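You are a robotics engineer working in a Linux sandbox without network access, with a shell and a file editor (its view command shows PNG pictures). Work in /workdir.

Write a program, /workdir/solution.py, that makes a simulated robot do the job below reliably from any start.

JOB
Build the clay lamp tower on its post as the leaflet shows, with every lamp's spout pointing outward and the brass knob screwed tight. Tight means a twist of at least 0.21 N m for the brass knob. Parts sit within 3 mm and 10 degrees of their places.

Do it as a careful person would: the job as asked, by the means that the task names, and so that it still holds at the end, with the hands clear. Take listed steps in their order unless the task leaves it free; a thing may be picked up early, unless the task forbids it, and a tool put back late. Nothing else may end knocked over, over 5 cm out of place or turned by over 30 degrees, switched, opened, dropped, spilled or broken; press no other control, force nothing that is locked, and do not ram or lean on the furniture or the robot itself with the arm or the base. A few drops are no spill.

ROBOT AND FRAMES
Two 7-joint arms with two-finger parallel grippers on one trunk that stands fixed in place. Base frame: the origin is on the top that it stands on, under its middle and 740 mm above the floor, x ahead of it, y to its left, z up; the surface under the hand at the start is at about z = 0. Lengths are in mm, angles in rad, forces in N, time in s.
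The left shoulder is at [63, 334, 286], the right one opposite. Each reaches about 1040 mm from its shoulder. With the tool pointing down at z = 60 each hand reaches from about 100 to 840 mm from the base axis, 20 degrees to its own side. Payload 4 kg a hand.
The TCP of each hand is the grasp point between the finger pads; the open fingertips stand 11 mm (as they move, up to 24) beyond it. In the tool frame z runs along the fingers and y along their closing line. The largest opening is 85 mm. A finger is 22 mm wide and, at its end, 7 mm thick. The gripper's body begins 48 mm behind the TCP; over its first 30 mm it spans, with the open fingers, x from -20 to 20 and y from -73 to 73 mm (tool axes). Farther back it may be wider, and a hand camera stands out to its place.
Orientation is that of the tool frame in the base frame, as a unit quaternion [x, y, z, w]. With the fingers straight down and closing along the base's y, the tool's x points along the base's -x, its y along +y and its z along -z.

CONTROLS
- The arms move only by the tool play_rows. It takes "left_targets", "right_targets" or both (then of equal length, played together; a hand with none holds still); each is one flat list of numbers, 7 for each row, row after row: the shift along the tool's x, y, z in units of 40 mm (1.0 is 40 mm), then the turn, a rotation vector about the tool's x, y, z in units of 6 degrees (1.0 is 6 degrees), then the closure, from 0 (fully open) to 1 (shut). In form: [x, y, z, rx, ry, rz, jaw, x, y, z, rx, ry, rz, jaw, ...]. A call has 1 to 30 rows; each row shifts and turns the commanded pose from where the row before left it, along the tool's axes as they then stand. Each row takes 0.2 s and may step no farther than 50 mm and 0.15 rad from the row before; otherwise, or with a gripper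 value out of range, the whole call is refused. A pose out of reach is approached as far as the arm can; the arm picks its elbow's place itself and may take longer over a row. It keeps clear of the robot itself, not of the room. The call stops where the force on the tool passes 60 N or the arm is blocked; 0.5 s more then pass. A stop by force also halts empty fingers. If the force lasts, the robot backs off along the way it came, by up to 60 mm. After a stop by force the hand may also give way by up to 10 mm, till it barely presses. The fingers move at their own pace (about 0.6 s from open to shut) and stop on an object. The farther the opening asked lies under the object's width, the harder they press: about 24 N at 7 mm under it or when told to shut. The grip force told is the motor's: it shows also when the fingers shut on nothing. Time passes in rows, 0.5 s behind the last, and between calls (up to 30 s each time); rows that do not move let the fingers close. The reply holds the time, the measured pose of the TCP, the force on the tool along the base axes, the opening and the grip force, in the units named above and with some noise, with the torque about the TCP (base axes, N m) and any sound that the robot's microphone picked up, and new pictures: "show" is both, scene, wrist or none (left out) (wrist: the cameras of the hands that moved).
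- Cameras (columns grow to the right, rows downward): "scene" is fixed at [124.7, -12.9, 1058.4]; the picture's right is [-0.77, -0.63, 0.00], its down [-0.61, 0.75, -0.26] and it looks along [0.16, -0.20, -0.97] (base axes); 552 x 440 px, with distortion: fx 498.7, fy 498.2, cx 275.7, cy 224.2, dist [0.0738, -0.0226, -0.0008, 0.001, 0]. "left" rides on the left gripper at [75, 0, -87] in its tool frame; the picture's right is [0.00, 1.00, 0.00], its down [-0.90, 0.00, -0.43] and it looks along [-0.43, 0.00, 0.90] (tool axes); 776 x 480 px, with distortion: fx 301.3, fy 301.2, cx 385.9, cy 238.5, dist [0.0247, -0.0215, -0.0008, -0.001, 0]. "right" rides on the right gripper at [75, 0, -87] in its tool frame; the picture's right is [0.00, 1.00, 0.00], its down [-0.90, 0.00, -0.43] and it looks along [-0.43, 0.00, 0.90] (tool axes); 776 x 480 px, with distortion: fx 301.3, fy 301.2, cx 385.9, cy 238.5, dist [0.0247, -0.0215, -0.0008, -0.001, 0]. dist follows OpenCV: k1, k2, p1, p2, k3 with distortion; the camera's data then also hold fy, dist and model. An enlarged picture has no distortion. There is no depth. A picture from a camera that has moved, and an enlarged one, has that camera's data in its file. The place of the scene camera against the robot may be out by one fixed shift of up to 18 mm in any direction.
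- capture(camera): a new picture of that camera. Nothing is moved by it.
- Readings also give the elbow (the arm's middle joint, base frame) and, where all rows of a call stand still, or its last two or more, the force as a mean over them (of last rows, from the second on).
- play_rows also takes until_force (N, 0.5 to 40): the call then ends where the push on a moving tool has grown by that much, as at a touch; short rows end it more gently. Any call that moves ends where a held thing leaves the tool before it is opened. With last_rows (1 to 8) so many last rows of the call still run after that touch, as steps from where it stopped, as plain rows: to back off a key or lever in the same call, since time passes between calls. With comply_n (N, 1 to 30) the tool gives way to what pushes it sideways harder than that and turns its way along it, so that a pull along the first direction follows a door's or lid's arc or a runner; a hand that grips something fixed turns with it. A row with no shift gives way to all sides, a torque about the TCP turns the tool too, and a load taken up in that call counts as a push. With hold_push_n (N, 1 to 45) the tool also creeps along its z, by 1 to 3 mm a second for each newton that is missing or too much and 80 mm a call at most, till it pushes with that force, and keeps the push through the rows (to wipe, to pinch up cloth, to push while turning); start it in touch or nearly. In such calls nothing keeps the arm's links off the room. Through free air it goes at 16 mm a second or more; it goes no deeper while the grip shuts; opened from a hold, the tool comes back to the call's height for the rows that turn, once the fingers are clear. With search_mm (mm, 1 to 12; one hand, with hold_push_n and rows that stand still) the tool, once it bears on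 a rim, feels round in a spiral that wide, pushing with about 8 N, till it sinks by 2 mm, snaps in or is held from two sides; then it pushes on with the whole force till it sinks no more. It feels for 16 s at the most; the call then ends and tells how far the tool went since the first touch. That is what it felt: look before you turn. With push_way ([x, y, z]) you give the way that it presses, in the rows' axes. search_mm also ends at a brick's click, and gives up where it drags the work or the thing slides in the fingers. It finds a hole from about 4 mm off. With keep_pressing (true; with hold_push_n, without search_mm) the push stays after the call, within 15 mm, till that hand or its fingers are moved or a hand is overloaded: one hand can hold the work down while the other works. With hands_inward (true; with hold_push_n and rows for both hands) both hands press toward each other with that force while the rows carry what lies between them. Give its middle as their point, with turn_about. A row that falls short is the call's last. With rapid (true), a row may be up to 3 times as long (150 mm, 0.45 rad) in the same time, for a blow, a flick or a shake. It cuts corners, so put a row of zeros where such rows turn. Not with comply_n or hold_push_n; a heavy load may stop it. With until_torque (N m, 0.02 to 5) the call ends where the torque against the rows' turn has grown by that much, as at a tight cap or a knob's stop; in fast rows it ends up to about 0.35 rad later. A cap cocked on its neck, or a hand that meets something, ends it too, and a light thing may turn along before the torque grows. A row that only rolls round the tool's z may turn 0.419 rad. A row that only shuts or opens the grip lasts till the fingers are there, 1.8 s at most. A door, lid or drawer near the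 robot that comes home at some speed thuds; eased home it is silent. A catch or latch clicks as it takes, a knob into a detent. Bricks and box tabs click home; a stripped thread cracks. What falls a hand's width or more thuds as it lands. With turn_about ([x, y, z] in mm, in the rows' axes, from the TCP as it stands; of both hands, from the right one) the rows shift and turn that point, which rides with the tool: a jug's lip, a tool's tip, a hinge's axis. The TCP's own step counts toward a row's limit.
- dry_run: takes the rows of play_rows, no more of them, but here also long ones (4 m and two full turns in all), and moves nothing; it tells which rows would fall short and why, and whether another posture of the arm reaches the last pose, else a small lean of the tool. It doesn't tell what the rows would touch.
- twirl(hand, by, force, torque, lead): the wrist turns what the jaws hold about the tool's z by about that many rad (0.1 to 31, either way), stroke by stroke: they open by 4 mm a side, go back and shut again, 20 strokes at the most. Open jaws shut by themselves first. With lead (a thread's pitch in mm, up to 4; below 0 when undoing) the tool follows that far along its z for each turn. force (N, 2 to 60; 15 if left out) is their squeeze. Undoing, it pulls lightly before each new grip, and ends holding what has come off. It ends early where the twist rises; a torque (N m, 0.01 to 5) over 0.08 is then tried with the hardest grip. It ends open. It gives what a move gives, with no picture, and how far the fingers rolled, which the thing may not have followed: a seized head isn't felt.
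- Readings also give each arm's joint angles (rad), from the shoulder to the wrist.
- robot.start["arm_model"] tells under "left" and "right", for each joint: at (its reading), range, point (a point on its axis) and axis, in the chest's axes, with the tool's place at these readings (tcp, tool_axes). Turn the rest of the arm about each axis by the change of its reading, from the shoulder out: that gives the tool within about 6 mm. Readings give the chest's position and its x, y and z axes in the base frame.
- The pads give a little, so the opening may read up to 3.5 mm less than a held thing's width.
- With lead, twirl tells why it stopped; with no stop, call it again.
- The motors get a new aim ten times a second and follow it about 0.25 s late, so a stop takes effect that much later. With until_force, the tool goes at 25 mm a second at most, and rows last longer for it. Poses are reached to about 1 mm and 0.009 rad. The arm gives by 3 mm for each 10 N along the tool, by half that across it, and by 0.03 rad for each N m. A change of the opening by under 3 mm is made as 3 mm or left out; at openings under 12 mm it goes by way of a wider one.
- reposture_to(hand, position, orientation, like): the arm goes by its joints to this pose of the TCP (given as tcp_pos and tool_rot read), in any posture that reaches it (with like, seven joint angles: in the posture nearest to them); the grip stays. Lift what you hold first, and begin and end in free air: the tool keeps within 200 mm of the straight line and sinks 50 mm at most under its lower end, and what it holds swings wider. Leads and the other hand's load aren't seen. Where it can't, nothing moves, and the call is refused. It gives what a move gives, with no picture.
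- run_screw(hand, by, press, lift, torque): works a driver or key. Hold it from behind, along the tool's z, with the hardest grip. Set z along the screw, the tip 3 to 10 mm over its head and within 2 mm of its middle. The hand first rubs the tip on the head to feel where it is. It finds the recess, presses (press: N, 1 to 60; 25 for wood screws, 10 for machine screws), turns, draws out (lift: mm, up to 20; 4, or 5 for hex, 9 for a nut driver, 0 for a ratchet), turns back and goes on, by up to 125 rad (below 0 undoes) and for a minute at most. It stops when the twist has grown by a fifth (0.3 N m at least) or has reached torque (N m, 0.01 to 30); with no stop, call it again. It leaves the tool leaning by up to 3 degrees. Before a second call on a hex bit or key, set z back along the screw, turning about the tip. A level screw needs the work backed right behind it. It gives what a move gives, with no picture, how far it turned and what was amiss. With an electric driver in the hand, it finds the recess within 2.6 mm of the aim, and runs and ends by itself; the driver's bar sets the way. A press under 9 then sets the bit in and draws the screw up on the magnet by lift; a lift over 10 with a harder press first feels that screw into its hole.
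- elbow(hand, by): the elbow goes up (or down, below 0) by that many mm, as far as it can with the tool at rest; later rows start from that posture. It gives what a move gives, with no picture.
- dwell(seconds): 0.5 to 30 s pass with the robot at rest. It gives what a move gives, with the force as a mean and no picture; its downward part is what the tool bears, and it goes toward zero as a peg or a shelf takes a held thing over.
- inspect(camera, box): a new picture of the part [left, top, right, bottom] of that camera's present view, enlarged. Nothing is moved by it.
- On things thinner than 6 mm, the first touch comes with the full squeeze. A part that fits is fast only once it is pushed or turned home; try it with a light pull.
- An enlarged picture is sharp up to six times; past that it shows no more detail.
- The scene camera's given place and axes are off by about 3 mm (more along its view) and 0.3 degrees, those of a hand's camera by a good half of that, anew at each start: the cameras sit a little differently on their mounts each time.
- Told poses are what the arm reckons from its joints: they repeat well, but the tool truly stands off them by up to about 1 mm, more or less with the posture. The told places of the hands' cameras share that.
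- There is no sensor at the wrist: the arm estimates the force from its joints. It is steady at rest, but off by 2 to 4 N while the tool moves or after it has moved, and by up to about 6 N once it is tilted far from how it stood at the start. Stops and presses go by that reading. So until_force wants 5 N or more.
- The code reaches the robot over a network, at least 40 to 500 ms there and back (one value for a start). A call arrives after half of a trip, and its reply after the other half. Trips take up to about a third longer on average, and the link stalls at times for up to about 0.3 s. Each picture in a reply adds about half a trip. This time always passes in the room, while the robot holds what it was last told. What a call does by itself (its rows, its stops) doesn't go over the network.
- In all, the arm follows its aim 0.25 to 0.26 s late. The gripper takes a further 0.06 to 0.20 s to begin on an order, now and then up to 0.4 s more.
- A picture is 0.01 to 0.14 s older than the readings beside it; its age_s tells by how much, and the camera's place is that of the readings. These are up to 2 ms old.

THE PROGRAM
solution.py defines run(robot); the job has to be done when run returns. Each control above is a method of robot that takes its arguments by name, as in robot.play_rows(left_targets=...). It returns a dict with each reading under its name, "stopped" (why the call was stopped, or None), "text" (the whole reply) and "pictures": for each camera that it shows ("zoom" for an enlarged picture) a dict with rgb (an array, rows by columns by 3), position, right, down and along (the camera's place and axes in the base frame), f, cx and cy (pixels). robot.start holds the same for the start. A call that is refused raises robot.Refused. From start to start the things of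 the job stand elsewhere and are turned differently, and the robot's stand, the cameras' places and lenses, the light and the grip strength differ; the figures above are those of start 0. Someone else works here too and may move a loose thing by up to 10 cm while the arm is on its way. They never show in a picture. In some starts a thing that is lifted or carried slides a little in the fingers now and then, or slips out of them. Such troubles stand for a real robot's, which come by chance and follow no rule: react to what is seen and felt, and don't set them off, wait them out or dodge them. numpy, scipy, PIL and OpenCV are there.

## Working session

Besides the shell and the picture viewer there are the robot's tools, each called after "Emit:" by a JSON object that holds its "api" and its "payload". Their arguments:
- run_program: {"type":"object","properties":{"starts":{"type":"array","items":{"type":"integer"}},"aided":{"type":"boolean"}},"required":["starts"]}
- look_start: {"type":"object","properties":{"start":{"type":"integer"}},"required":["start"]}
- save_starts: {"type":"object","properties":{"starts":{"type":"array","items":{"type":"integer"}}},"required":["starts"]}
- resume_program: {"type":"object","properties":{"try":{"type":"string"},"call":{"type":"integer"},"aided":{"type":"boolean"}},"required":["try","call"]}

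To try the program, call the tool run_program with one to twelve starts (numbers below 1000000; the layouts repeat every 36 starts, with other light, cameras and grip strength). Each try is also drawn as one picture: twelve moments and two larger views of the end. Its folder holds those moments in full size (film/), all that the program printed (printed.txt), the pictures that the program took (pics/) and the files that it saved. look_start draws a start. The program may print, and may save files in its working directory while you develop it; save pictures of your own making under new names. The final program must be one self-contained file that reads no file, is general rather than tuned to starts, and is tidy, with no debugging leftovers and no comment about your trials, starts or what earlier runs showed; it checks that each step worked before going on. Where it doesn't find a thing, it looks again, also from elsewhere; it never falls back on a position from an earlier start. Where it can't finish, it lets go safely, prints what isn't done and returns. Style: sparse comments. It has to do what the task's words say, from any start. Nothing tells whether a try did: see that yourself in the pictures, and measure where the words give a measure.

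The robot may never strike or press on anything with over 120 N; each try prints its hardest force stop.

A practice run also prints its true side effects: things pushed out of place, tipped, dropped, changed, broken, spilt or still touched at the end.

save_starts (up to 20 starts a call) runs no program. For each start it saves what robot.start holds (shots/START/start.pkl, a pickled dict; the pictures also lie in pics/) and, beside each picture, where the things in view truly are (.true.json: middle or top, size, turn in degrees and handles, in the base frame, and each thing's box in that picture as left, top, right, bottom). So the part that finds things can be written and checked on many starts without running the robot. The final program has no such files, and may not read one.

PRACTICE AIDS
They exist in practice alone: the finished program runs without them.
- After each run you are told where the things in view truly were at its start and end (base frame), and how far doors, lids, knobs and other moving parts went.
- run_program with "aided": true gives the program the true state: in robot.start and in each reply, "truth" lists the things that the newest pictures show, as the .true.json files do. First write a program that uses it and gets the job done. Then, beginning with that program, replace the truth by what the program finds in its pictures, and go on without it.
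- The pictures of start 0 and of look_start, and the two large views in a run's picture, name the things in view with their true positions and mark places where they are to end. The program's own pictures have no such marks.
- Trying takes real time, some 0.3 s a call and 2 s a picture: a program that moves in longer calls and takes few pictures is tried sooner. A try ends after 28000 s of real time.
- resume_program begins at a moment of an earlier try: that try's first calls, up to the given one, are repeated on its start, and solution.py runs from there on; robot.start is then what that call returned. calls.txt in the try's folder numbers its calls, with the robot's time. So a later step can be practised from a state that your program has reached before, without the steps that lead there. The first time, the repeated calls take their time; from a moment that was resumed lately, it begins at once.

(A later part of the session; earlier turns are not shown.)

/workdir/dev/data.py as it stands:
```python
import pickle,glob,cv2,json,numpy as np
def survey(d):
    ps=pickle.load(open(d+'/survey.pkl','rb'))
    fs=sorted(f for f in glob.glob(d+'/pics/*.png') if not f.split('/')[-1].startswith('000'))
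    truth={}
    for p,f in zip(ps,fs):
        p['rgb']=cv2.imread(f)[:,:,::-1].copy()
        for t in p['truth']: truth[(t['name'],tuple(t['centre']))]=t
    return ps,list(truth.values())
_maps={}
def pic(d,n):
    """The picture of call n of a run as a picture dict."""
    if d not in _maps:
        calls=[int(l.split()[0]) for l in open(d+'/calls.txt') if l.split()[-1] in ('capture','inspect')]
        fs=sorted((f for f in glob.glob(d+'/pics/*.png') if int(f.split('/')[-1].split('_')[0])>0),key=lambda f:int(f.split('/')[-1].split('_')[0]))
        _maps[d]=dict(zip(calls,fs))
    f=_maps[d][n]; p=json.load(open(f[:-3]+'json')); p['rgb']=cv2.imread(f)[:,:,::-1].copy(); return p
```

```bash
cd /workdir; sed -n 290,560p src/50_job.py
```

```text
    def descend(self, arm, goal, what):
        """Lowers the open fingers round a part."""
        arm.go(shifted(goal, UP * 45), 15)
        if not arm.move(goal, 5, until_force=GUARD) and arm.at[2, 3] > goal[2, 3] + 2:
            self.table.mishaps.append(goal)
            raise Trouble(f"the fingers met something on the way to the {what}")

    def approach(self, thing):
        """Brings the open fingers over the part, and plans anew if it proves to be turned another way."""
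        for _ in range(3):
            plan = self.choose(thing)
            arm, goal = plan.arm, thing.pose @ plan.grip
            note("plan", thing.kind.name, arm.hand, "cost %.1f" % plan.cost, "direct" if plan.direct else "SHIFT w%d" % plan.width, describe(thing, plan.grip))  # dev
            self.take_over(arm)
            self.table.mishaps.append(goal)
            arm.set_jaw(plan.width + PLAY)
            arm.go(plan.path)
            arm.go(shifted(goal, UP * STAND_OFF), 30)
            frame = self.confirm(arm, thing)[1]
            if turned(frame, thing.pose) < ASKEW:
                return plan
            thing.pose = frame
            self.table.mishaps.pop()
        raise Trouble(f"the way in which the {thing.kind.name} is turned was not made out")

    def fetch(self, thing, plan):
        """Grips and lifts the part. Until that has worked, the grip stands listed as a mishap."""
        kind, arm, goal = thing.kind, plan.arm, thing.pose @ plan.grip
        self.descend(arm, goal, kind.name)
        view, thing.pose = self.confirm(arm, thing)
        arm.imprint, arm.origin = Imprint(view, thing, arm.at), thing.pose
        imprinted(arm, view, thing)  # dev
        arm.set_jaw(kind.width - 8)
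        note("   gripped", arm.opening, arm.squeeze, arm.at[:3, 3] - goal[:3, 3], arm.force)  # dev
        if not kind.width - 5 < arm.opening < max(plan.width, kind.width) + 5 or arm.squeeze < 5:
            raise Trouble(f"the fingers missed the {kind.name}")
        arm.held, arm.grip, centre = thing, np.linalg.inv(arm.at) @ thing.pose, np.mean(kind.band) * UP[None]
        arm.grip[1, 3] += (apply(np.linalg.inv(plan.grip), centre) - apply(arm.grip, centre))[0, 1]
        arm.trail = [arm.at]
        arm.lift()
        self.table.mishaps.pop()

    def aim_for(self, arm, targets, cost=0.0):
        """Carries the part over the best of the targets and tells which that is; with no way there, back over where it lay."""
        def plan():
            return plan_reach(arm, self.room(arm), targets @ np.linalg.inv(arm.grip), max(arm.held.kind.width, arm.opening), cost)

        found = plan() or arm.raise_elbow() or plan() or arm.retrace() or plan()
        if found:
            arm.go(found[1])
            return found[0]

    def release(self, arm):
        arm.set_jaw(max(arm.held.kind.width, round(arm.opening)) + PLAY)
        arm.held = None
        arm.lift()

    def lower(self, arm, target, entry, press, searches=0):
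        """Lowers the part to the target, whose mouth lies `entry` higher; tells by how much it stopped short."""
        goal = target @ np.linalg.inv(arm.grip)
        for height, step in ((entry + 30, 30), (entry + 14, 8), (entry + 6, 4)):
            if arm.at[2, 3] > goal[2, 3] + height:
                arm.go(shifted(goal, UP * height), step)
        note("   over the mouth", arm.at[:3, 3] - goal[:3, 3], np.degrees(turn_of(arm.at[:3, :3] @ goal[:3, :3].T)), arm.force)  # dev
        for search in range(searches + 1):
            if search:
                goal = shifted(goal, arm.feel_for_hole() * [1, 1, 0])
                note("   searched", arm.at[:3, 3] - (target @ np.linalg.inv(arm.grip))[:3, 3], arm.force)  # dev
            for height, step in ((entry - 3, 2), (5, 5), (-press, 1.5)):
                if arm.at[2, 3] > goal[2, 3] + height + 1 and not arm.move(shifted(goal, UP * height), step, until_force=GUARD):
                    break
            note("   lowered", arm.at[:3, 3] - goal[:3, 3], np.degrees(turn_of(arm.at[:3, :3] @ goal[:3, :3].T)), arm.force, arm.opening)  # dev
            short = arm.at[2, 3] - goal[2, 3]
            if short < SEATED or short > entry + 4 or not arm.holds():
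                break
        return short

    def deliver(self, arm):
        """Puts the held part in its place and lets go; tells whether it came to that."""
        thing, kind = arm.held, arm.held.kind
        for attempt in range(3):
            if self.aim_for(arm, self.seats(kind)) is None:
                return False
            self.measure_tower(arm, 1 if kind in LAMPS else 2)
            for _ in range(3):
                index, before = self.aim_for(arm, self.seats(kind)), thing.pose
                if index is None or not self.follow(arm):
                    return False
                if abs(tilt(thing.pose) - tilt(before)) < rad(3):
                    break
            seat = self.seats(kind)[index]
            entry = PEG if kind in LAMPS else STUD_TIP - kind.plain(seat)[2, 3]
            short = self.lower(arm, seat, entry, 0 if kind in (*LAMPS, KNOB) else 3, kind not in LAMPS)
            if not arm.holds() and short > entry - 8:
                raise Trouble(f"the {kind.name} left the fingers")
            if short < SEATED or not arm.holds():
                self.release(arm)
                thing.pose = kind.plain(seat)
                return True
            arm.rise(HOVER)
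        return False

    def set_down(self, arm):
        """Puts the held part on a free spot, upright if it can, or else back where it lay."""
        thing = arm.held
        self.follow(arm)
        tools, cost = (part[0] for part in ways_down(thing.kind, np.linalg.inv(arm.grip)[None], arm.opening))
        rests, cost = pose(axes=spin(AZIMUTHS))[:, None] @ tools @ arm.grip, np.tile(cost, len(AZIMUTHS))
        spots = np.reshape(list(self.free_spots(thing, arm.origin)), (-1, 3))
        rests = np.reshape([shifted(rests, spot) for spot in spots], (-1, 4, 4))
        cost = (cost + 0.4 * np.arange(len(spots))[:, None]).ravel()
        index = self.aim_for(arm, rests, cost)
        target = arm.origin if index is None else rests[index]
        if index is None:
            self.table.mishaps.append(target @ np.linalg.inv(arm.grip))
        note("   set down at", target[:3, 3], "tilt %.0f" % np.degrees(tilt(target)))  # dev
        self.follow(arm)
        self.lower(arm, target, 8, 1)
        self.release(arm)
        thing.pose = thing.kind.plain(target)

    def recover(self):
        """Sets down what is still held and takes the hands up."""
        for arm in self.arms:
            arm.read(self.robot.dwell(seconds=0.5))
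            if arm.holds():
                arm.rise(HOVER)
                self.set_down(arm)
            arm.held = None
            if arm.at[2, 3] < HOVER - 3:
                arm.set_jaw(min(max(arm.jaw, arm.opening + PLAY), FULL_OPENING))
                arm.rise(HOVER)

    def close_in(self, thing, grips):
        """Puts the open fingers round a part that is on the post."""
        goals = lambda: pose([*self.post.pose[:2, 3], thing.pose[2, 3]]) @ grips
        arm, _ = self.reach(goals(), thing.kind.width, thing)
        self.measure_tower(arm, 2)
        arm, index = self.reach(goals(), thing.kind.width, thing)
        self.descend(arm, goals()[index], thing.kind.name)
        return arm

    def feel_for_bead(self, kind):
        """A bead that has fallen onto the post does not show against the clay; the fingers can tell."""
        bead, (grips, cost) = Thing(kind, self.seats(kind)[0]), grips_of(kind)
        arm = self.close_in(bead, grips[cost < 0.5])
        arm.held, arm.grip = bead, np.linalg.inv(arm.at) @ bead.pose
        arm.set_jaw(kind.width - 8)
        found = arm.holds()
        self.release(arm)
        if found:
            bead.pose = self.seats(kind)[0]
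            self.table.things.append(bead)
        return found and self.accept(bead)

    def add(self, attempt):
        """Builds in the next part; of several alike that have not been tried, the one that lies worst goes first."""
        kind = self.todo()[0]
        loose = [thing for thing in self.table.all(kind) if not thing.placed]
        if not loose:
            if kind.flip is not None and attempt and self.feel_for_bead(kind):
                return
            raise Trouble(f"no {kind.name} was found")
        tries = lambda thing: sum(np.linalg.norm(thing.middle - point) < 20 for point in self.tried)
        thing = min(loose, key=lambda thing: 10 * tries(thing) - tilt(thing.pose) - 4 * (thing.middle[2] > 45))
        self.tried.append(thing.middle)
        for _ in range(5):
            if kind in TIERS:
                self.measure_post()
            self.examine(thing)
            if self.accept(thing):
                return
            plan = self.approach(thing)
            self.fetch(thing, plan)
            if not (plan.direct and self.deliver(plan.arm)):
                self.set_down(plan.arm)
            elif self.verify(plan.arm, thing):
                return
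        raise Trouble(f"the {kind.name} would not go into its place")

    def twirl(self, arm, height, by, **options):
        """Turns the knob, which stands at about that height; tells how far the fingers rolled and whether the twist stopped them."""
        arm.set_jaw(KNOB.width + PLAY)
        arm.go(pose([*self.post.pose[:2, 3], height + KNOB_GRIP], arm.at[:3, :3]), 4)
        reply = arm.read(self.robot.twirl(hand=arm.hand, by=by, force=15, lead=np.sign(by) * PITCH, **options))
        note("   twirl", reply["stopped"], arm.at[:3, 3] - self.post.pose[:3, 3], arm.opening, arm.force, reply.get("fingers rolled"))  # dev
        arm.aim, arm.jaw = arm.at, None
        return abs(reply["fingers rolled"]), "torque" in (reply["stopped"] or "")

    def tighten(self, attempt):
        """Screws the knob down until even a fresh grip can't turn it, and looks whether it has come down onto the tier."""
        knob, home = self.table.all(KNOB)[0], self.stack - KNOB.height
        height, knob.pose[2, 3] = np.clip(knob.pose[2, 3], home, KNOB_REST), home
        arm = self.close_in(knob, pose(UP * (height - home + KNOB_GRIP), tool_axes(AZIMUTHS)))
        if attempt and self.jammed:
            self.twirl(arm, KNOB_REST, -2 * np.pi)
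        for _ in range(8):
            rolled, stopped = self.twirl(arm, height, 31, torque=TWIST)
            height, tight = max(height - PITCH * rolled / (2 * np.pi), home), stopped and rolled < 1
            if tight:
                break
        arm.set_jaw(KNOB.width + PLAY)
        arm.lift()
        views = self.study(arm, knob, 2)
        frame, misfit, seen = best_of(*fit(KNOB, knob.pose, self.table.sights(knob, views), UPRIGHT))
        check(self, "tight %s" % frame[:3, 3], Thing(KNOB, frame, knob.parts), misfit, seen, views)  # dev
        self.jammed = tight and misfit < 1.2 and frame[2, 3] > home + 3.5
        if self.jammed or not tight:
            knob.pose[2, 3] = frame[2, 3]
            raise Trouble("the knob did not go down tight")

    def insist(self, step):
        """Does a step; after trouble it tidies up, looks at the whole table again and starts the step anew."""
        for attempt in range(ATTEMPTS):
            try:
                if attempt:
                    self.recover()
                    self.survey((-40, 0, 40)[attempt % 3])
                return step(attempt)
            except (Trouble, self.robot.Refused) as trouble:
                print(f"Trouble: {trouble}")
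                note("TROUBLE", trouble)  # dev
                failure = trouble
        raise failure

    def look_round(self, attempt):
        if not attempt:
            self.survey()

    def build(self):
        self.begin()
        self.insist(self.look_round)
        if ONLY_LOOK: return look_only(self)  # dev
        for _ in range(2 * len(STEPS)):
            if not self.todo():
                self.insist(self.tighten)
                self.insist(self.look_round)
                if not self.todo():
                    return
            self.insist(self.add)
            note("DONE", self.done[-1].kind.name, "real %.0f" % (time.time() - _state["t0"]), "rss", peak())  # dev
        raise Trouble("parts keep coming out of their places")


def run(robot):
    robot = watch(robot)  # dev
    job = Job(robot)
    try:
        job.build()
    except (Trouble, robot.Refused) as trouble:
        left = [kind.name for kind in job.todo()] + ["tightening the knob"]
        print(f"Not finished, as {trouble}. Still to do: {', '.join(left)}.")
    try:
        job.recover()
        job.take_over(None)
    except (Trouble, robot.Refused) as trouble:
        print(f"The hands could not be taken aside: {trouble}.")
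```

```bash
cd /workdir; cat src/10_geom.py src/15_parts.py src/20_arm.py
```

```text
"""Builds the clay lamp tower: beads, tiers and lamps in the leaflet's order, then the brass knob."""
from collections import namedtuple
from contextlib import suppress

import cv2
import numpy as np
from scipy import ndimage
from scipy.spatial import ConvexHull
from scipy.spatial.transform import Rotation

rad = np.radians
UP = np.array([0.0, 0.0, 1.0])


class Trouble(Exception):
    """A step did not work."""


# ---------------------------------------------------------------- poses

def unit(v):
    return v / np.maximum(np.linalg.norm(v, axis=-1, keepdims=True), 1e-9)


def turn(vector):
    vector = np.asarray(vector, float)
    return Rotation.from_rotvec(vector.reshape(-1, 3)).as_matrix().reshape(vector.shape + (3,))


def turn_of(matrix):
    return Rotation.from_matrix(matrix.reshape(-1, 3, 3)).as_rotvec().reshape(matrix.shape[:-1])


def spin(angle):
    return turn(np.multiply.outer(angle, UP))


def pose(position=(0, 0, 0), axes=np.eye(3)):
    position = np.asarray(position, float)
    out = np.zeros(np.broadcast_shapes(position.shape[:-1], axes.shape[:-2]) + (4, 4))
    out[..., :3, :3], out[..., :3, 3], out[..., 3, 3] = axes, position, 1
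    return out


def apply(frame, points):
    return points @ np.swapaxes(frame[..., :3, :3], -1, -2) + frame[..., None, :3, 3]


def shifted(frame, by):
    out = np.array(frame)
    out[..., :3, 3] += by
    return out


def heading(frame):
    return np.arctan2(frame[..., 1, 0] - frame[..., 0, 1], frame[..., 0, 0] + frame[..., 1, 1])


def tilt(frame):
    return np.arccos(np.clip(frame[..., 2, 2], -1, 1))


def wrap(angle, period=2 * np.pi):
    return (angle + period / 2) % period - period / 2


def apart(a, b):
    return np.linalg.norm(a[..., :3, 3] - b[..., :3, 3], axis=-1)


def turned(a, b):
    return np.linalg.norm(turn_of(np.swapaxes(a[..., :3, :3], -1, -2) @ b[..., :3, :3]), axis=-1)


def tool_axes(toward, lean=0.0):
    """Fingers down with the camera on the side `toward`; a positive lean points them that way."""
    return spin(toward) @ turn(np.multiply.outer(lean, [0, -1, 0])) @ np.diag([1.0, -1.0, -1.0])


def between(a, b, count):
    """`count` poses on the straight way from a (left out) to b."""
    share = np.linspace(0, 1, count + 1)[1:, None]
    a, b = a[..., None, :, :], b[..., None, :, :]
    vector = turn_of(np.swapaxes(a[..., :3, :3], -1, -2) @ b[..., :3, :3])
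    return pose(a[..., :3, 3] + share * (b[..., :3, 3] - a[..., :3, 3]), a[..., :3, :3] @ turn(share * vector))


def spaced(path, lengths):
    """The path cut anew into even steps, each at most 1 long by the given lengths of its own steps."""
    length = np.r_[0, np.cumsum(lengths + 1e-6)]
    marks = np.interp(np.linspace(0, length[-1], int(length[-1]) + 2), length, np.arange(len(path)))
    index = np.minimum(marks.astype(int), len(path) - 2)
    a, b, share = path[index], path[index + 1], (marks - index)[:, None]
    vector = turn_of(np.swapaxes(a[:, :3, :3], 1, 2) @ b[:, :3, :3])
    return pose(a[:, :3, 3] + share * (b[:, :3, 3] - a[:, :3, 3]), a[:, :3, :3] @ turn(share * vector))


# ---------------------------------------------------------------- parts

def ring_of(count):
    angle = np.arange(count) * 2 * np.pi / count
    return np.column_stack([np.cos(angle), np.sin(angle)])


def solid(*circles):
    """A convex piece: the hull of up to four level circles (z, radius[, x, y])."""
    circles = [(tuple(circle) + (0, 0))[:4] for circle in (circles * 4)[:4]]
    return np.concatenate([np.column_stack([np.reshape(r, (-1, 1)) * ring_of(36) + [x, y], np.full(36, z)]) for z, r, x, y in circles])


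class Kind:
    """A kind of part. Its frame stands under its middle; a lamp's spout points along x."""

    def __init__(self, name, colour, pieces, width=0.0, band=(0, 0), period=0.0, rests=(0,)):
        self.name, self.colours, self.pieces = name, set(colour.split()), np.array(pieces)
        self.width, self.band, self.period, self.rests = width, band, period, rad(rests)
        self.points, self.height = self.pieces[:, ::2].reshape(-1, 3), self.pieces[..., 2].max()
        self.middle = np.array([[0, 0, self.height / 2]])
        self.flip = pose([0, 0, self.height], turn([np.pi, 0, 0])) if "bead" in name else None
        self.gloss = 0.6 * ("brass" in name)
        self.turns = pose(axes=spin(np.arange(18 if "lamp" in name else 1) * np.pi / 9))

    def plain(self, frame):
        """Of the poses that look alike, the one with the top up and, for a round part, y level."""
        if self.flip is not None and frame[2, 2] < 0:
            frame = frame @ self.flip
        if not self.period and tilt(frame) > 0.02:
            frame = frame @ pose(axes=spin(np.arctan2(-frame[2, 1], -frame[2, 0])))
        return frame


class Thing:
    """A part on the table, in a hand or on the tower."""

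    def __init__(self, kind, frame, parts=()):
        self.kind, self.pose, self.parts = kind, frame, [self, *parts]
        self.placed = False

    @property
    def pieces(self):
        return apply(self.pose, self.kind.pieces)

    @property
    def middle(self):
        return apply(self.pose, self.kind.middle)[0]


def joined(parts):
    """Parts that move together, as one thing in the frame of the first."""
    first, colours = parts[0], " ".join(colour for part in parts for colour in part.kind.colours)
    pieces = apply(np.linalg.inv(first.pose), np.concatenate([part.pieces for part in parts]))
    return Thing(Kind(first.kind.name, colours, pieces, period=first.kind.period), first.pose, parts)


def bead(name, height):
    piece = solid((0, 13.7), (8, 20), (height - 8, 20), (height, 13.7))
    return Kind(name, "clay", [piece], 40, (8, height - 8), rests=(0, 45, 90))


def tier(name, seats):
    hub = solid((0, 18), (29, 18), (32, 15))
    rings = [solid((0, 20, *seat), (RING_TOP, 20, *seat)) for seat in seats]
    arms = [solid(*[(z, 8, *end) for z in (0, RING_TOP) for end in (seat, -seat)]) for seat in seats[:2]]
    kind = Kind(name, "clay", [hub] + rings + arms, 36, (11, 29), np.pi / 2)
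    kind.seats = seats
    return kind


def lamp(name, colour):
    rim = np.interp(np.abs(wrap(np.arange(36), 36)), range(7), [31.8, 29.5, 26.5, 25.3, 24.6, 24.2, 24])
    pieces = [solid((7, 17), (14, 23), (25, rim)), solid((0, 9), (2.5, 11), (7, 11))]
    return Kind(name, colour, pieces, 48, (14, 25), 2 * np.pi, rests=(0, 50, 180))


RING_TOP, PEG, STUD_TIP, POST_TOP, BOARD, BORE = 9.0, 7.0, 193.0, 170.0, 12.0, 7.0
POST = Kind("post", "clay", [solid((40, 6.4), (POST_TOP, 6.4), (STUD_TIP, 3))])
FOOT = Kind("foot", "clay", [solid((0, 72), (3, 75), (14, 75), (24, 57)), solid((24, 57), (40, 20))])
SHORT_BEAD, TALL_BEAD = bead("short bead", 28), bead("tall bead", 46)
WIDE_TIER, NARROW_TIER = tier("wide tier", 76 * ring_of(4)), tier("narrow tier", 57 * ring_of(8)[1::2])
RED_LAMP, YELLOW_LAMP = lamp("red lamp", "red"), lamp("yellow lamp", "gold")
KNOB = Kind("brass knob", "gold", [solid((0, 13), (2, 15), (15, 15), (21, 8)), solid((21, 8), (28, 9), (42, 0.8))],
            30, (2, 15), rests=(0, 90, 115))
TIERS, LAMPS = (WIDE_TIER, NARROW_TIER), (RED_LAMP, YELLOW_LAMP)
STEPS = [SHORT_BEAD, WIDE_TIER] + [RED_LAMP] * 4 + [TALL_BEAD, NARROW_TIER] + [YELLOW_LAMP] * 4 + [KNOB]

# ---------------------------------------------------------------- arms

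WRIST, ELBOW, FULL_OPENING, HOVER = 310.0, 65.0, 85.0, 262.0


def hovering(tools):
    return shifted(tools, np.maximum(HOVER - tools[..., 2, 3], 0)[..., None] * UP)


class Arm:
    """One arm: its kinematics, its commanded pose and its latest readings."""

    def __init__(self, robot, hand):
        self.robot, self.hand, self.side = robot, hand, 1 if hand == "left" else -1
        model, chest = robot.start["arm_model"][hand], np.array(robot.start["chest position"])
        self.rest, self.limits = np.array(model["at"]), np.array(model["range"])
        self.points, self.axes = np.array(model["point"]) + chest, unit(np.array(model["axis"]))
        self.tool = pose(model["tcp"] + chest, Rotation.from_matrix(np.array(model["tool_axes"]).T).as_matrix())
        self.skew = np.cross(self.axes[:, None, :], -np.eye(3))
        self.base = self.points[0, :2]
        self.read(robot.start)
        self.aim, self.jaw, self.wall, self.trail = self.at, FULL_OPENING, -np.inf, [self.at]
        self.mount = np.linalg.inv(self.at) @ frame_of(robot.start["pictures"][hand])
        self.camera = self.held = self.grip = self.imprint = self.origin = None

    def read(self, reply):
        value = lambda name: np.array(reply[f"{self.hand}_{name}"], float)
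        self.at = pose(value("tcp_pos"), Rotation.from_quat(value("tool_rot")).as_matrix())
        self.joints, self.force, self.torque = value("joint angles"), value("wrist_force"), value("torque")
        self.opening, self.squeeze = float(value("opening")), float(value("finger_force"))
        if getattr(self, "held", None):
            self.held.pose = self.at @ self.grip
        return reply

    def forward(self, joints):
        """Tool poses, joint axes and joint points for a batch of joint angles."""
        angle = (joints - self.rest)[:, :, None, None]
        turns = np.eye(3) + np.sin(angle) * self.skew + (1 - np.cos(angle)) * (self.skew @ self.skew)
        links = pose(self.points - (turns @ self.points[:, :, None])[..., 0], turns)
        for i in range(1, 7):
            links[:, i] = links[:, i - 1] @ links[:, i]
        axes = (links[..., :3, :3] @ self.axes[:, :, None])[..., 0]
        points = (links[..., :3, :3] @ self.points[:, :, None])[..., 0] + links[..., :3, 3]
        return links[:, 6] @ self.tool, axes, points

    def follow(self, joints, paths):
        """Joint angles, joint points and misses along a batch of paths, by least joint motion."""
        joints = np.broadcast_to(joints, (len(paths), 7))
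        tool, axes, points = self.forward(joints)
        angles, places, misses = [], [], []
        for goal in np.swapaxes(paths, 0, 1):
            for _ in range(2):
                jacobian = np.concatenate([np.cross(axes, tool[:, None, :3, 3] - points) / 1000, axes], 2)
                twist = np.cross(tool[:, :3, :3], goal[:, :3, :3], axis=1).sum(2) / 2
                error = np.concatenate([(goal[:, :3, 3] - tool[:, :3, 3]) / 1000, twist], 1)
                normal = np.swapaxes(jacobian, 1, 2) @ jacobian + 1e-5 * np.eye(6)
                joints = joints + np.clip((jacobian @ np.linalg.solve(normal, error[..., None]))[..., 0], -0.4, 0.4)
                tool, axes, points = self.forward(joints)
            angles.append(joints)
            places.append(points)
            misses.append(apart(tool, goal))
        return np.stack(angles, 1), np.stack(places, 1), np.stack(misses, 1)

    def swing(self, a, b, long_way, count):
        """A way through free air: the wrist goes round the arm's base while the tool turns about the vertical."""
        share = np.linspace(0, 1, count + 1)[1:]
        ends = [f[..., :2, 3] - WRIST * f[..., :2, 2] - self.base for f in (a, b)]
        reach = [np.linalg.norm(e, axis=-1)[..., None] for e in ends]
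        bearing = [np.arctan2(e[..., 1], e[..., 0])[..., None] for e in ends]
        roll = heading(b[..., :3, :3] @ np.swapaxes(a[..., :3, :3], -1, -2))
        unrolled = pose(b[..., :3, 3], spin(-roll) @ b[..., :3, :3])
        roll = roll - 2 * np.pi * np.sign(roll) * long_way
        path = between(a, unrolled, count)
        path[..., :3, :3] = spin(roll[..., None] * share) @ path[..., :3, :3]
        radius, angle = (v[0] + share * (v[1] - v[0]) for v in (reach, bearing))
        wrist = self.base + radius[..., None] * np.stack([np.cos(angle), np.sin(angle)], -1)
        path[..., :2, 3] = wrist + WRIST * path[..., :2, 2]
        return path

    def rows(self, path):
        path = np.concatenate([self.aim[None], path])
        steps = np.linalg.inv(path[:-1]) @ path[1:]
        closure = np.full(len(steps), np.clip(1 - self.jaw / FULL_OPENING, 0, 1))
        return np.column_stack([steps[:, :3, 3] / 40, turn_of(steps[:, :3, :3]) / rad(6), closure])

    def paced(self, path, step):
        """The path cut into rows of at most `step` mm. No joint may turn fast, or the arm swings its elbow to relieve it."""
        path = np.concatenate([self.aim[None], np.reshape(path, (-1, 4, 4))])
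        path = spaced(path, np.maximum(apart(path[:-1], path[1:]) / step, turned(path[:-1], path[1:]) / 0.14))
        rates = np.abs(np.diff(self.follow(self.joints, path[None])[0][0], axis=0)).max(1)
        return spaced(path, np.maximum(rates / 0.13, 0.999))[1:]

    def play(self, path, **options):
        """Plays one row for each pose of the path; tells whether all of them ran."""
        for first in range(0, len(path), 30):
            part = path[first:first + 30]
            guess = self.follow(self.joints, part[None])  # dev
            reply = self.read(self.robot.play_rows(**{f"{self.hand}_targets": self.rows(part).ravel().tolist()}, **options))
            if reply["stopped"]:
                note("   stopped:", reply["stopped"].split("): ")[-1][:60], self.at[:3, 3], self.force, self.opening)  # dev
                self.aim = self.at
                return False
            self.aim = part[-1]
            elbow_check(self, guess, reply, options)  # dev
        return True

    def move(self, path, step=40.0, **options):
        """Follows the path from where the tool really is, which makes up for what it fell short before."""
        self.aim = self.at
        rows = self.paced(path, step)
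        return self.play(rows if options else np.concatenate([rows, rows[-1:]]), **options)

    def go(self, path, step=40.0):
        if not self.move(path, step) or apart(self.at, self.aim) > 6:
            self.fail()
        self.trail += list(np.reshape(path, (-1, 4, 4))) if self.held else []

    def fail(self):
        lost = self.held and not self.holds()
        raise Trouble(f"the {self.held.kind.name} slipped from the fingers" if lost else f"the {self.hand} arm did not get where it was sent")

    def rise(self, height, step=25.0):
        """Goes straight up, or on a slant where the arm can't."""
        for slope in (0, 0.2, -0.2, 0.4, -0.4, 0.7, -0.7, 1.2):
            way = height - self.at[2, 3]
            goal = shifted(self.at, way * np.r_[slope * unit(self.at[:2, 3] - self.base), 1])
            if way > 5 and (not slope or self.can_follow(between(self.at, goal, 30))) and not self.move(goal, step):
                self.fail()
        if self.at[2, 3] < height - 6:
            self.fail()

    def lift(self):
        self.rise(self.at[2, 3] + 25, 8)
        self.rise(HOVER)
        self.trail = [self.at]

    def retrace(self):
        """Goes back, up high, the way that it has come with its load."""
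        note("   retrace", len(self.trail))  # dev
        self.go(hovering(np.array(self.trail[::-1])))
        self.trail = [self.at]

    def raise_elbow(self):
        """Brings the arm back into an upright plane, unless that would take the elbow to the wall."""
        shoulder, elbow, wrist = self.forward(self.joints[None])[2][0, [1, 3, 5]]
        axis = unit(wrist - shoulder)
        centre = shoulder + axis * ((elbow - shoulder) @ axis)
        top = centre + np.linalg.norm(elbow - centre) * unit(UP - axis * axis[2])
        if top[2] > elbow[2] + 3 and top[1] > min(self.wall + ELBOW + 10, elbow[1]):
            self.read(self.robot.elbow(hand=self.hand, by=200))
            self.aim = self.at

    def reposture(self, goal, like):
        self.read(self.robot.reposture_to(hand=self.hand, position=goal[:3, 3].tolist(), like=[float(angle) for angle in like],
                                          orientation=Rotation.from_matrix(goal[:3, :3]).as_quat().tolist()))
        self.aim = self.at

    def unwind(self):
        """With the upper arm upright, the first and third joints wind up against each other and later throw the elbow aside."""
        first, second, third = self.joints[:3]
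        if abs(third) > 0.3 and abs(second) < 0.3:
            note("   unwind", self.hand, self.joints)  # dev
            with suppress(self.robot.Refused):
                self.reposture(self.at, [wrap(first - third), second * np.cos(third), 0, *self.joints[3:]])
            note("      ->", self.joints, self.at[:3, 3])  # dev

    def set_jaw(self, opening):
        if opening != self.jaw:
            self.jaw = opening
            self.play(self.aim[None])

    def holds(self):
        return self.held is not None and self.opening > self.held.kind.width - 5 and self.squeeze > 5

    def feel_for_hole(self):
        """Presses the held part down and lets it feel round; tells how far it went."""
        self.aim = before = self.at
        self.play(np.array([before] * 3), hold_push_n=7, search_mm=4, push_way=(-before[2, :3]).tolist())
        self.aim = self.at
        return (self.at - before)[:3, 3]

    def can_follow(self, path):
        self.aim = self.at
        path = path[np.unique(np.linspace(0, len(path) - 1, 30).round().astype(int))]
        return "would fall short" not in self.robot.dry_run(**{f"{self.hand}_targets": self.rows(path).ravel().tolist()})["text"]

    def picture(self):
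        return self.robot.capture(camera=self.hand)["pictures"][self.hand]

    def view(self, thing=None):
        """A whole picture, or an enlarged one of a thing. What is held counts as part of the hand."""
        view = View(self.camera, self.picture() if thing is None else self.enlarged(thing))
        if self.held and self.held is not thing:
            view.hidden |= view.cover(self.held.pieces)
        return view

    def enlarged(self, thing):
        local = apply(np.linalg.inv(self.at @ self.mount), thing.pieces.reshape(-1, 3))
        pixels = local[:, :2] / np.maximum(local[:, 2:], 20) * self.camera.focal + self.camera.centre
        size, margin = self.camera.size, 14 * self.camera.focal / max(local[:, 2].mean(), 20)
        half = size / 2 * np.clip(((np.ptp(pixels, axis=0) + 2 * margin) / size).max(), 0.25, 1)
        middle = np.clip((pixels.min(0) + pixels.max(0)) / 2, half, size - half)
        box = np.r_[middle - half, middle + half].round().astype(int).tolist()
        return self.robot.inspect(camera=self.hand, box=box)["pictures"]["zoom"]
```

```bash
cd /workdir; ls runs | tail -20; grep -n "yellow" runs/021_start60/log.txt | head -40; cat dev/lib.py; cat dev/ov.py
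```

```text
020_start28
021_start28
021_start34
021_start37
021_start41
021_start44
021_start51
021_start56
021_start58
021_start60
021_start64
021_start66
021_start67
022_start51
023_start51
024_start34
025_start34
026_start34
026_start70
027_start51
7:   55    off: yellow lamp [453.9 -50.3  13.4] err [-3.9  3.1  4.3] tilt 46/45 dyaw 0.0
173:  702    look yellow lamp [150. -50.   0.]
174:  705    look yellow lamp [150. 100.   0.]
175:  705    examine yellow lamp m0.43 n26 err [7.8 0.3 0.5] tilt 0/45 dyaw 0.0 #503
176:  705 plan yellow lamp right cost 1.2 direct tilt 0 lean 18 az -15 z 33 | world slant 18 toward -9
177:  712    confirm d[-0.6  0.3 -0.2] r[-37.4  -0.2 114.2] yellow lamp m0.80 n15 err [ 1.6 -4.   0.5] tilt 0/45 dyaw 0.0 #508
178:  712 plan yellow lamp right cost 2.1 direct tilt 0 lean 0 az 180 z 36 | world slant 0 toward 66
179:  719    confirm d[0.  1.5 0. ] r[ -0.    0.1 -40. ] yellow lamp m1.04 n21 err [ 5.7 -4.8  0.5] tilt 0/45 dyaw 0.0 #512
180:  719 plan yellow lamp right cost 2.1 direct tilt 0 lean 0 az 165 z 36 | world slant 0 toward 91
181:  726    confirm d[-0.5  0.9  0. ] r[ 0.  -0.   0.1] yellow lamp m1.31 n23 err [ 6.5 -5.3  0.5] tilt 0/45 dyaw 0.0 #516
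182:  730    confirm d[-0.5  1.1 -0. ] r[-0.   0.   0.1] yellow lamp m0.94 n10 err [ 6.8 -5.3  0.5] tilt 0/45 dyaw 0.0 #519
184:  732 TROUBLE the fingers missed the yellow lamp
193:  774    off: yellow lamp [454.8 -51.2  13.4] err [-2.8  1.8  4.5] tilt 51/45 dyaw 0.0
195:  783    look yellow lamp [0. 0. 0.]
196:  786    look yellow lamp [150.   0.   0.]
197:  786    examine yellow lamp m0.20 n64 err [-0.2 -0.9 -0.5] tilt 0/0 dyaw 0.1 #565
198:  786 plan yellow lamp right cost 1.3 direct tilt 0 lean 0 az -165 z 33 | world slant 0 toward -6
199:  796    confirm d[ 0.2 -1.1  0. ] r[ 0.   0.  -0.1] yellow lamp m0.21 n30 err [ 0.2  0.2 -0.5] tilt 0/0 dyaw 0.2 #570
200:  801    confirm d[ 0.4 -0.8  0. ] r[-0.  0. -0.] yellow lamp m0.28 n31 err [ 0.3 -0.1 -0.5] tilt 0/0 dyaw 0.1 #573
207:  829    look yellow lamp [-50. -50.   0.]
208:  829    verify d[ 0.5  0.2 -0.6] r[ 0.1 -0.2  0.5] yellow lamp m0.17 n32 err [0.8 0.2 0.9] tilt 0/0 dyaw -0.3 #597
209:  829 DONE yellow lamp real 1231 rss 495
210:  835    look yellow lamp [0. 0. 0.]
211:  837    look yellow lamp [150.   0.   0.]
212:  837    examine yellow lamp m0.09 n59 err [ 0.2  1.  -0.5] tilt 0/0 dyaw -0.3 #607
213:  837 plan yellow lamp right cost 1.3 direct tilt 0 lean 18 az 180 z 33 | world slant 18 toward 127
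214:  846    confirm d[-0.6 -0.  -0.2] r[ 0. -0. -0.] yellow lamp m0.14 n31 err [ 0.5  0.5 -0.5] tilt 0/0 dyaw -0.3 #612
215:  851    confirm d[-0.6  0.4 -0.2] r[-0. -0.  0.] yellow lamp m0.23 n28 err [ 0.9  0.8 -0.5] tilt 0/0 dyaw -0.3 #615
222:  878    look yellow lamp [  0. -50.   0.]
223:  878    verify d[-0.6  0.5 -0.7] r[-0.3  0.3 -0.3] yellow lamp m0.22 n32 err [1.  0.6 0.8] tilt 0/0 dyaw -0.4 #639
224:  878 DONE yellow lamp real 1314 rss 495
225:  886    look yellow lamp [0. 0. 0.]
226:  889    look yellow lamp [  0. 150.   0.]
227:  889    examine yellow lamp m0.32 n64 err [ 1.1 -0.4 -0.5] tilt 0/0 dyaw 0.3 #649
228:  889 plan yellow lamp right cost 2.2 direct tilt 0 lean 35 az 0 z 34 | world slant 35 toward -151
229:  896    confirm d[0.1 1.  0.1] r[-0.  0.  0.] yellow lamp m0.15 n29 err [ 0.5  0.3 -0.5] tilt 0/0 dyaw 0.2 #654
230:  900    confirm d[-0.1  1.  -0. ] r[-0.  0.  0.] yellow lamp m0.14 n32 err [ 0.7  0.5 -0.5] tilt 0/0 dyaw 0.3 #657
237:  931    look yellow lamp [0. 0. 0.]
238:  931    verify d[ 0.9 -0.7 -0.6] r[-0.  -0.   0.8] yellow lamp m0.21 n31 err [ 1.4  0.3 -0.1] tilt 0/0 dyaw -0.1 #681
239:  931 DONE yellow lamp real 1391 rss 495
import sys, re, glob, json; sys.path.insert(0,'/workdir/dev')
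exec(open('/workdir/solution.py').read().replace('open("log.txt", "w", buffering=1)','open("/dev/null","w")'))
from data import pic
def cameras(d):
    fs = sorted(glob.glob(d + '/pics/0[0-3]*_*.png')); out = {}
    for hand in ('left', 'right'):
        ps = []
        for f in [f for f in fs if hand in f][:7]:
            p = json.load(open(f[:-3] + 'json')); p['rgb'] = cv2.imread(f)[:, :, ::-1].copy(); ps.append(p)
        out[hand] = Camera(ps)
    return out
import sys, cv2, numpy as np, glob, os
# ov.py run pattern... : contact sheet of overlays
d = sys.argv[1]; fs = []
for p in sys.argv[2:]: fs += sorted(glob.glob(f"{d}/o_*{p}*.jpg"))
tiles = []
for f in fs:
    im = cv2.imread(f)
    if 'map' in f: im = cv2.resize(im, (600, 300))
    for i in range(im.shape[1] // 300):
        t = im[:, 300 * i:300 * i + 300].copy(); cv2.putText(t, os.path.basename(f)[2:-4], (3, 12), 0, 0.42, (255, 255, 255), 1); tiles.append(t)
cols = min(5, len(tiles))
while len(tiles) % cols: tiles.append(np.zeros((300, 300, 3), 'u1'))
cv2.imwrite("my/a.png", np.vstack([np.hstack(tiles[i:i + cols]) for i in range(0, len(tiles), cols)]))
```

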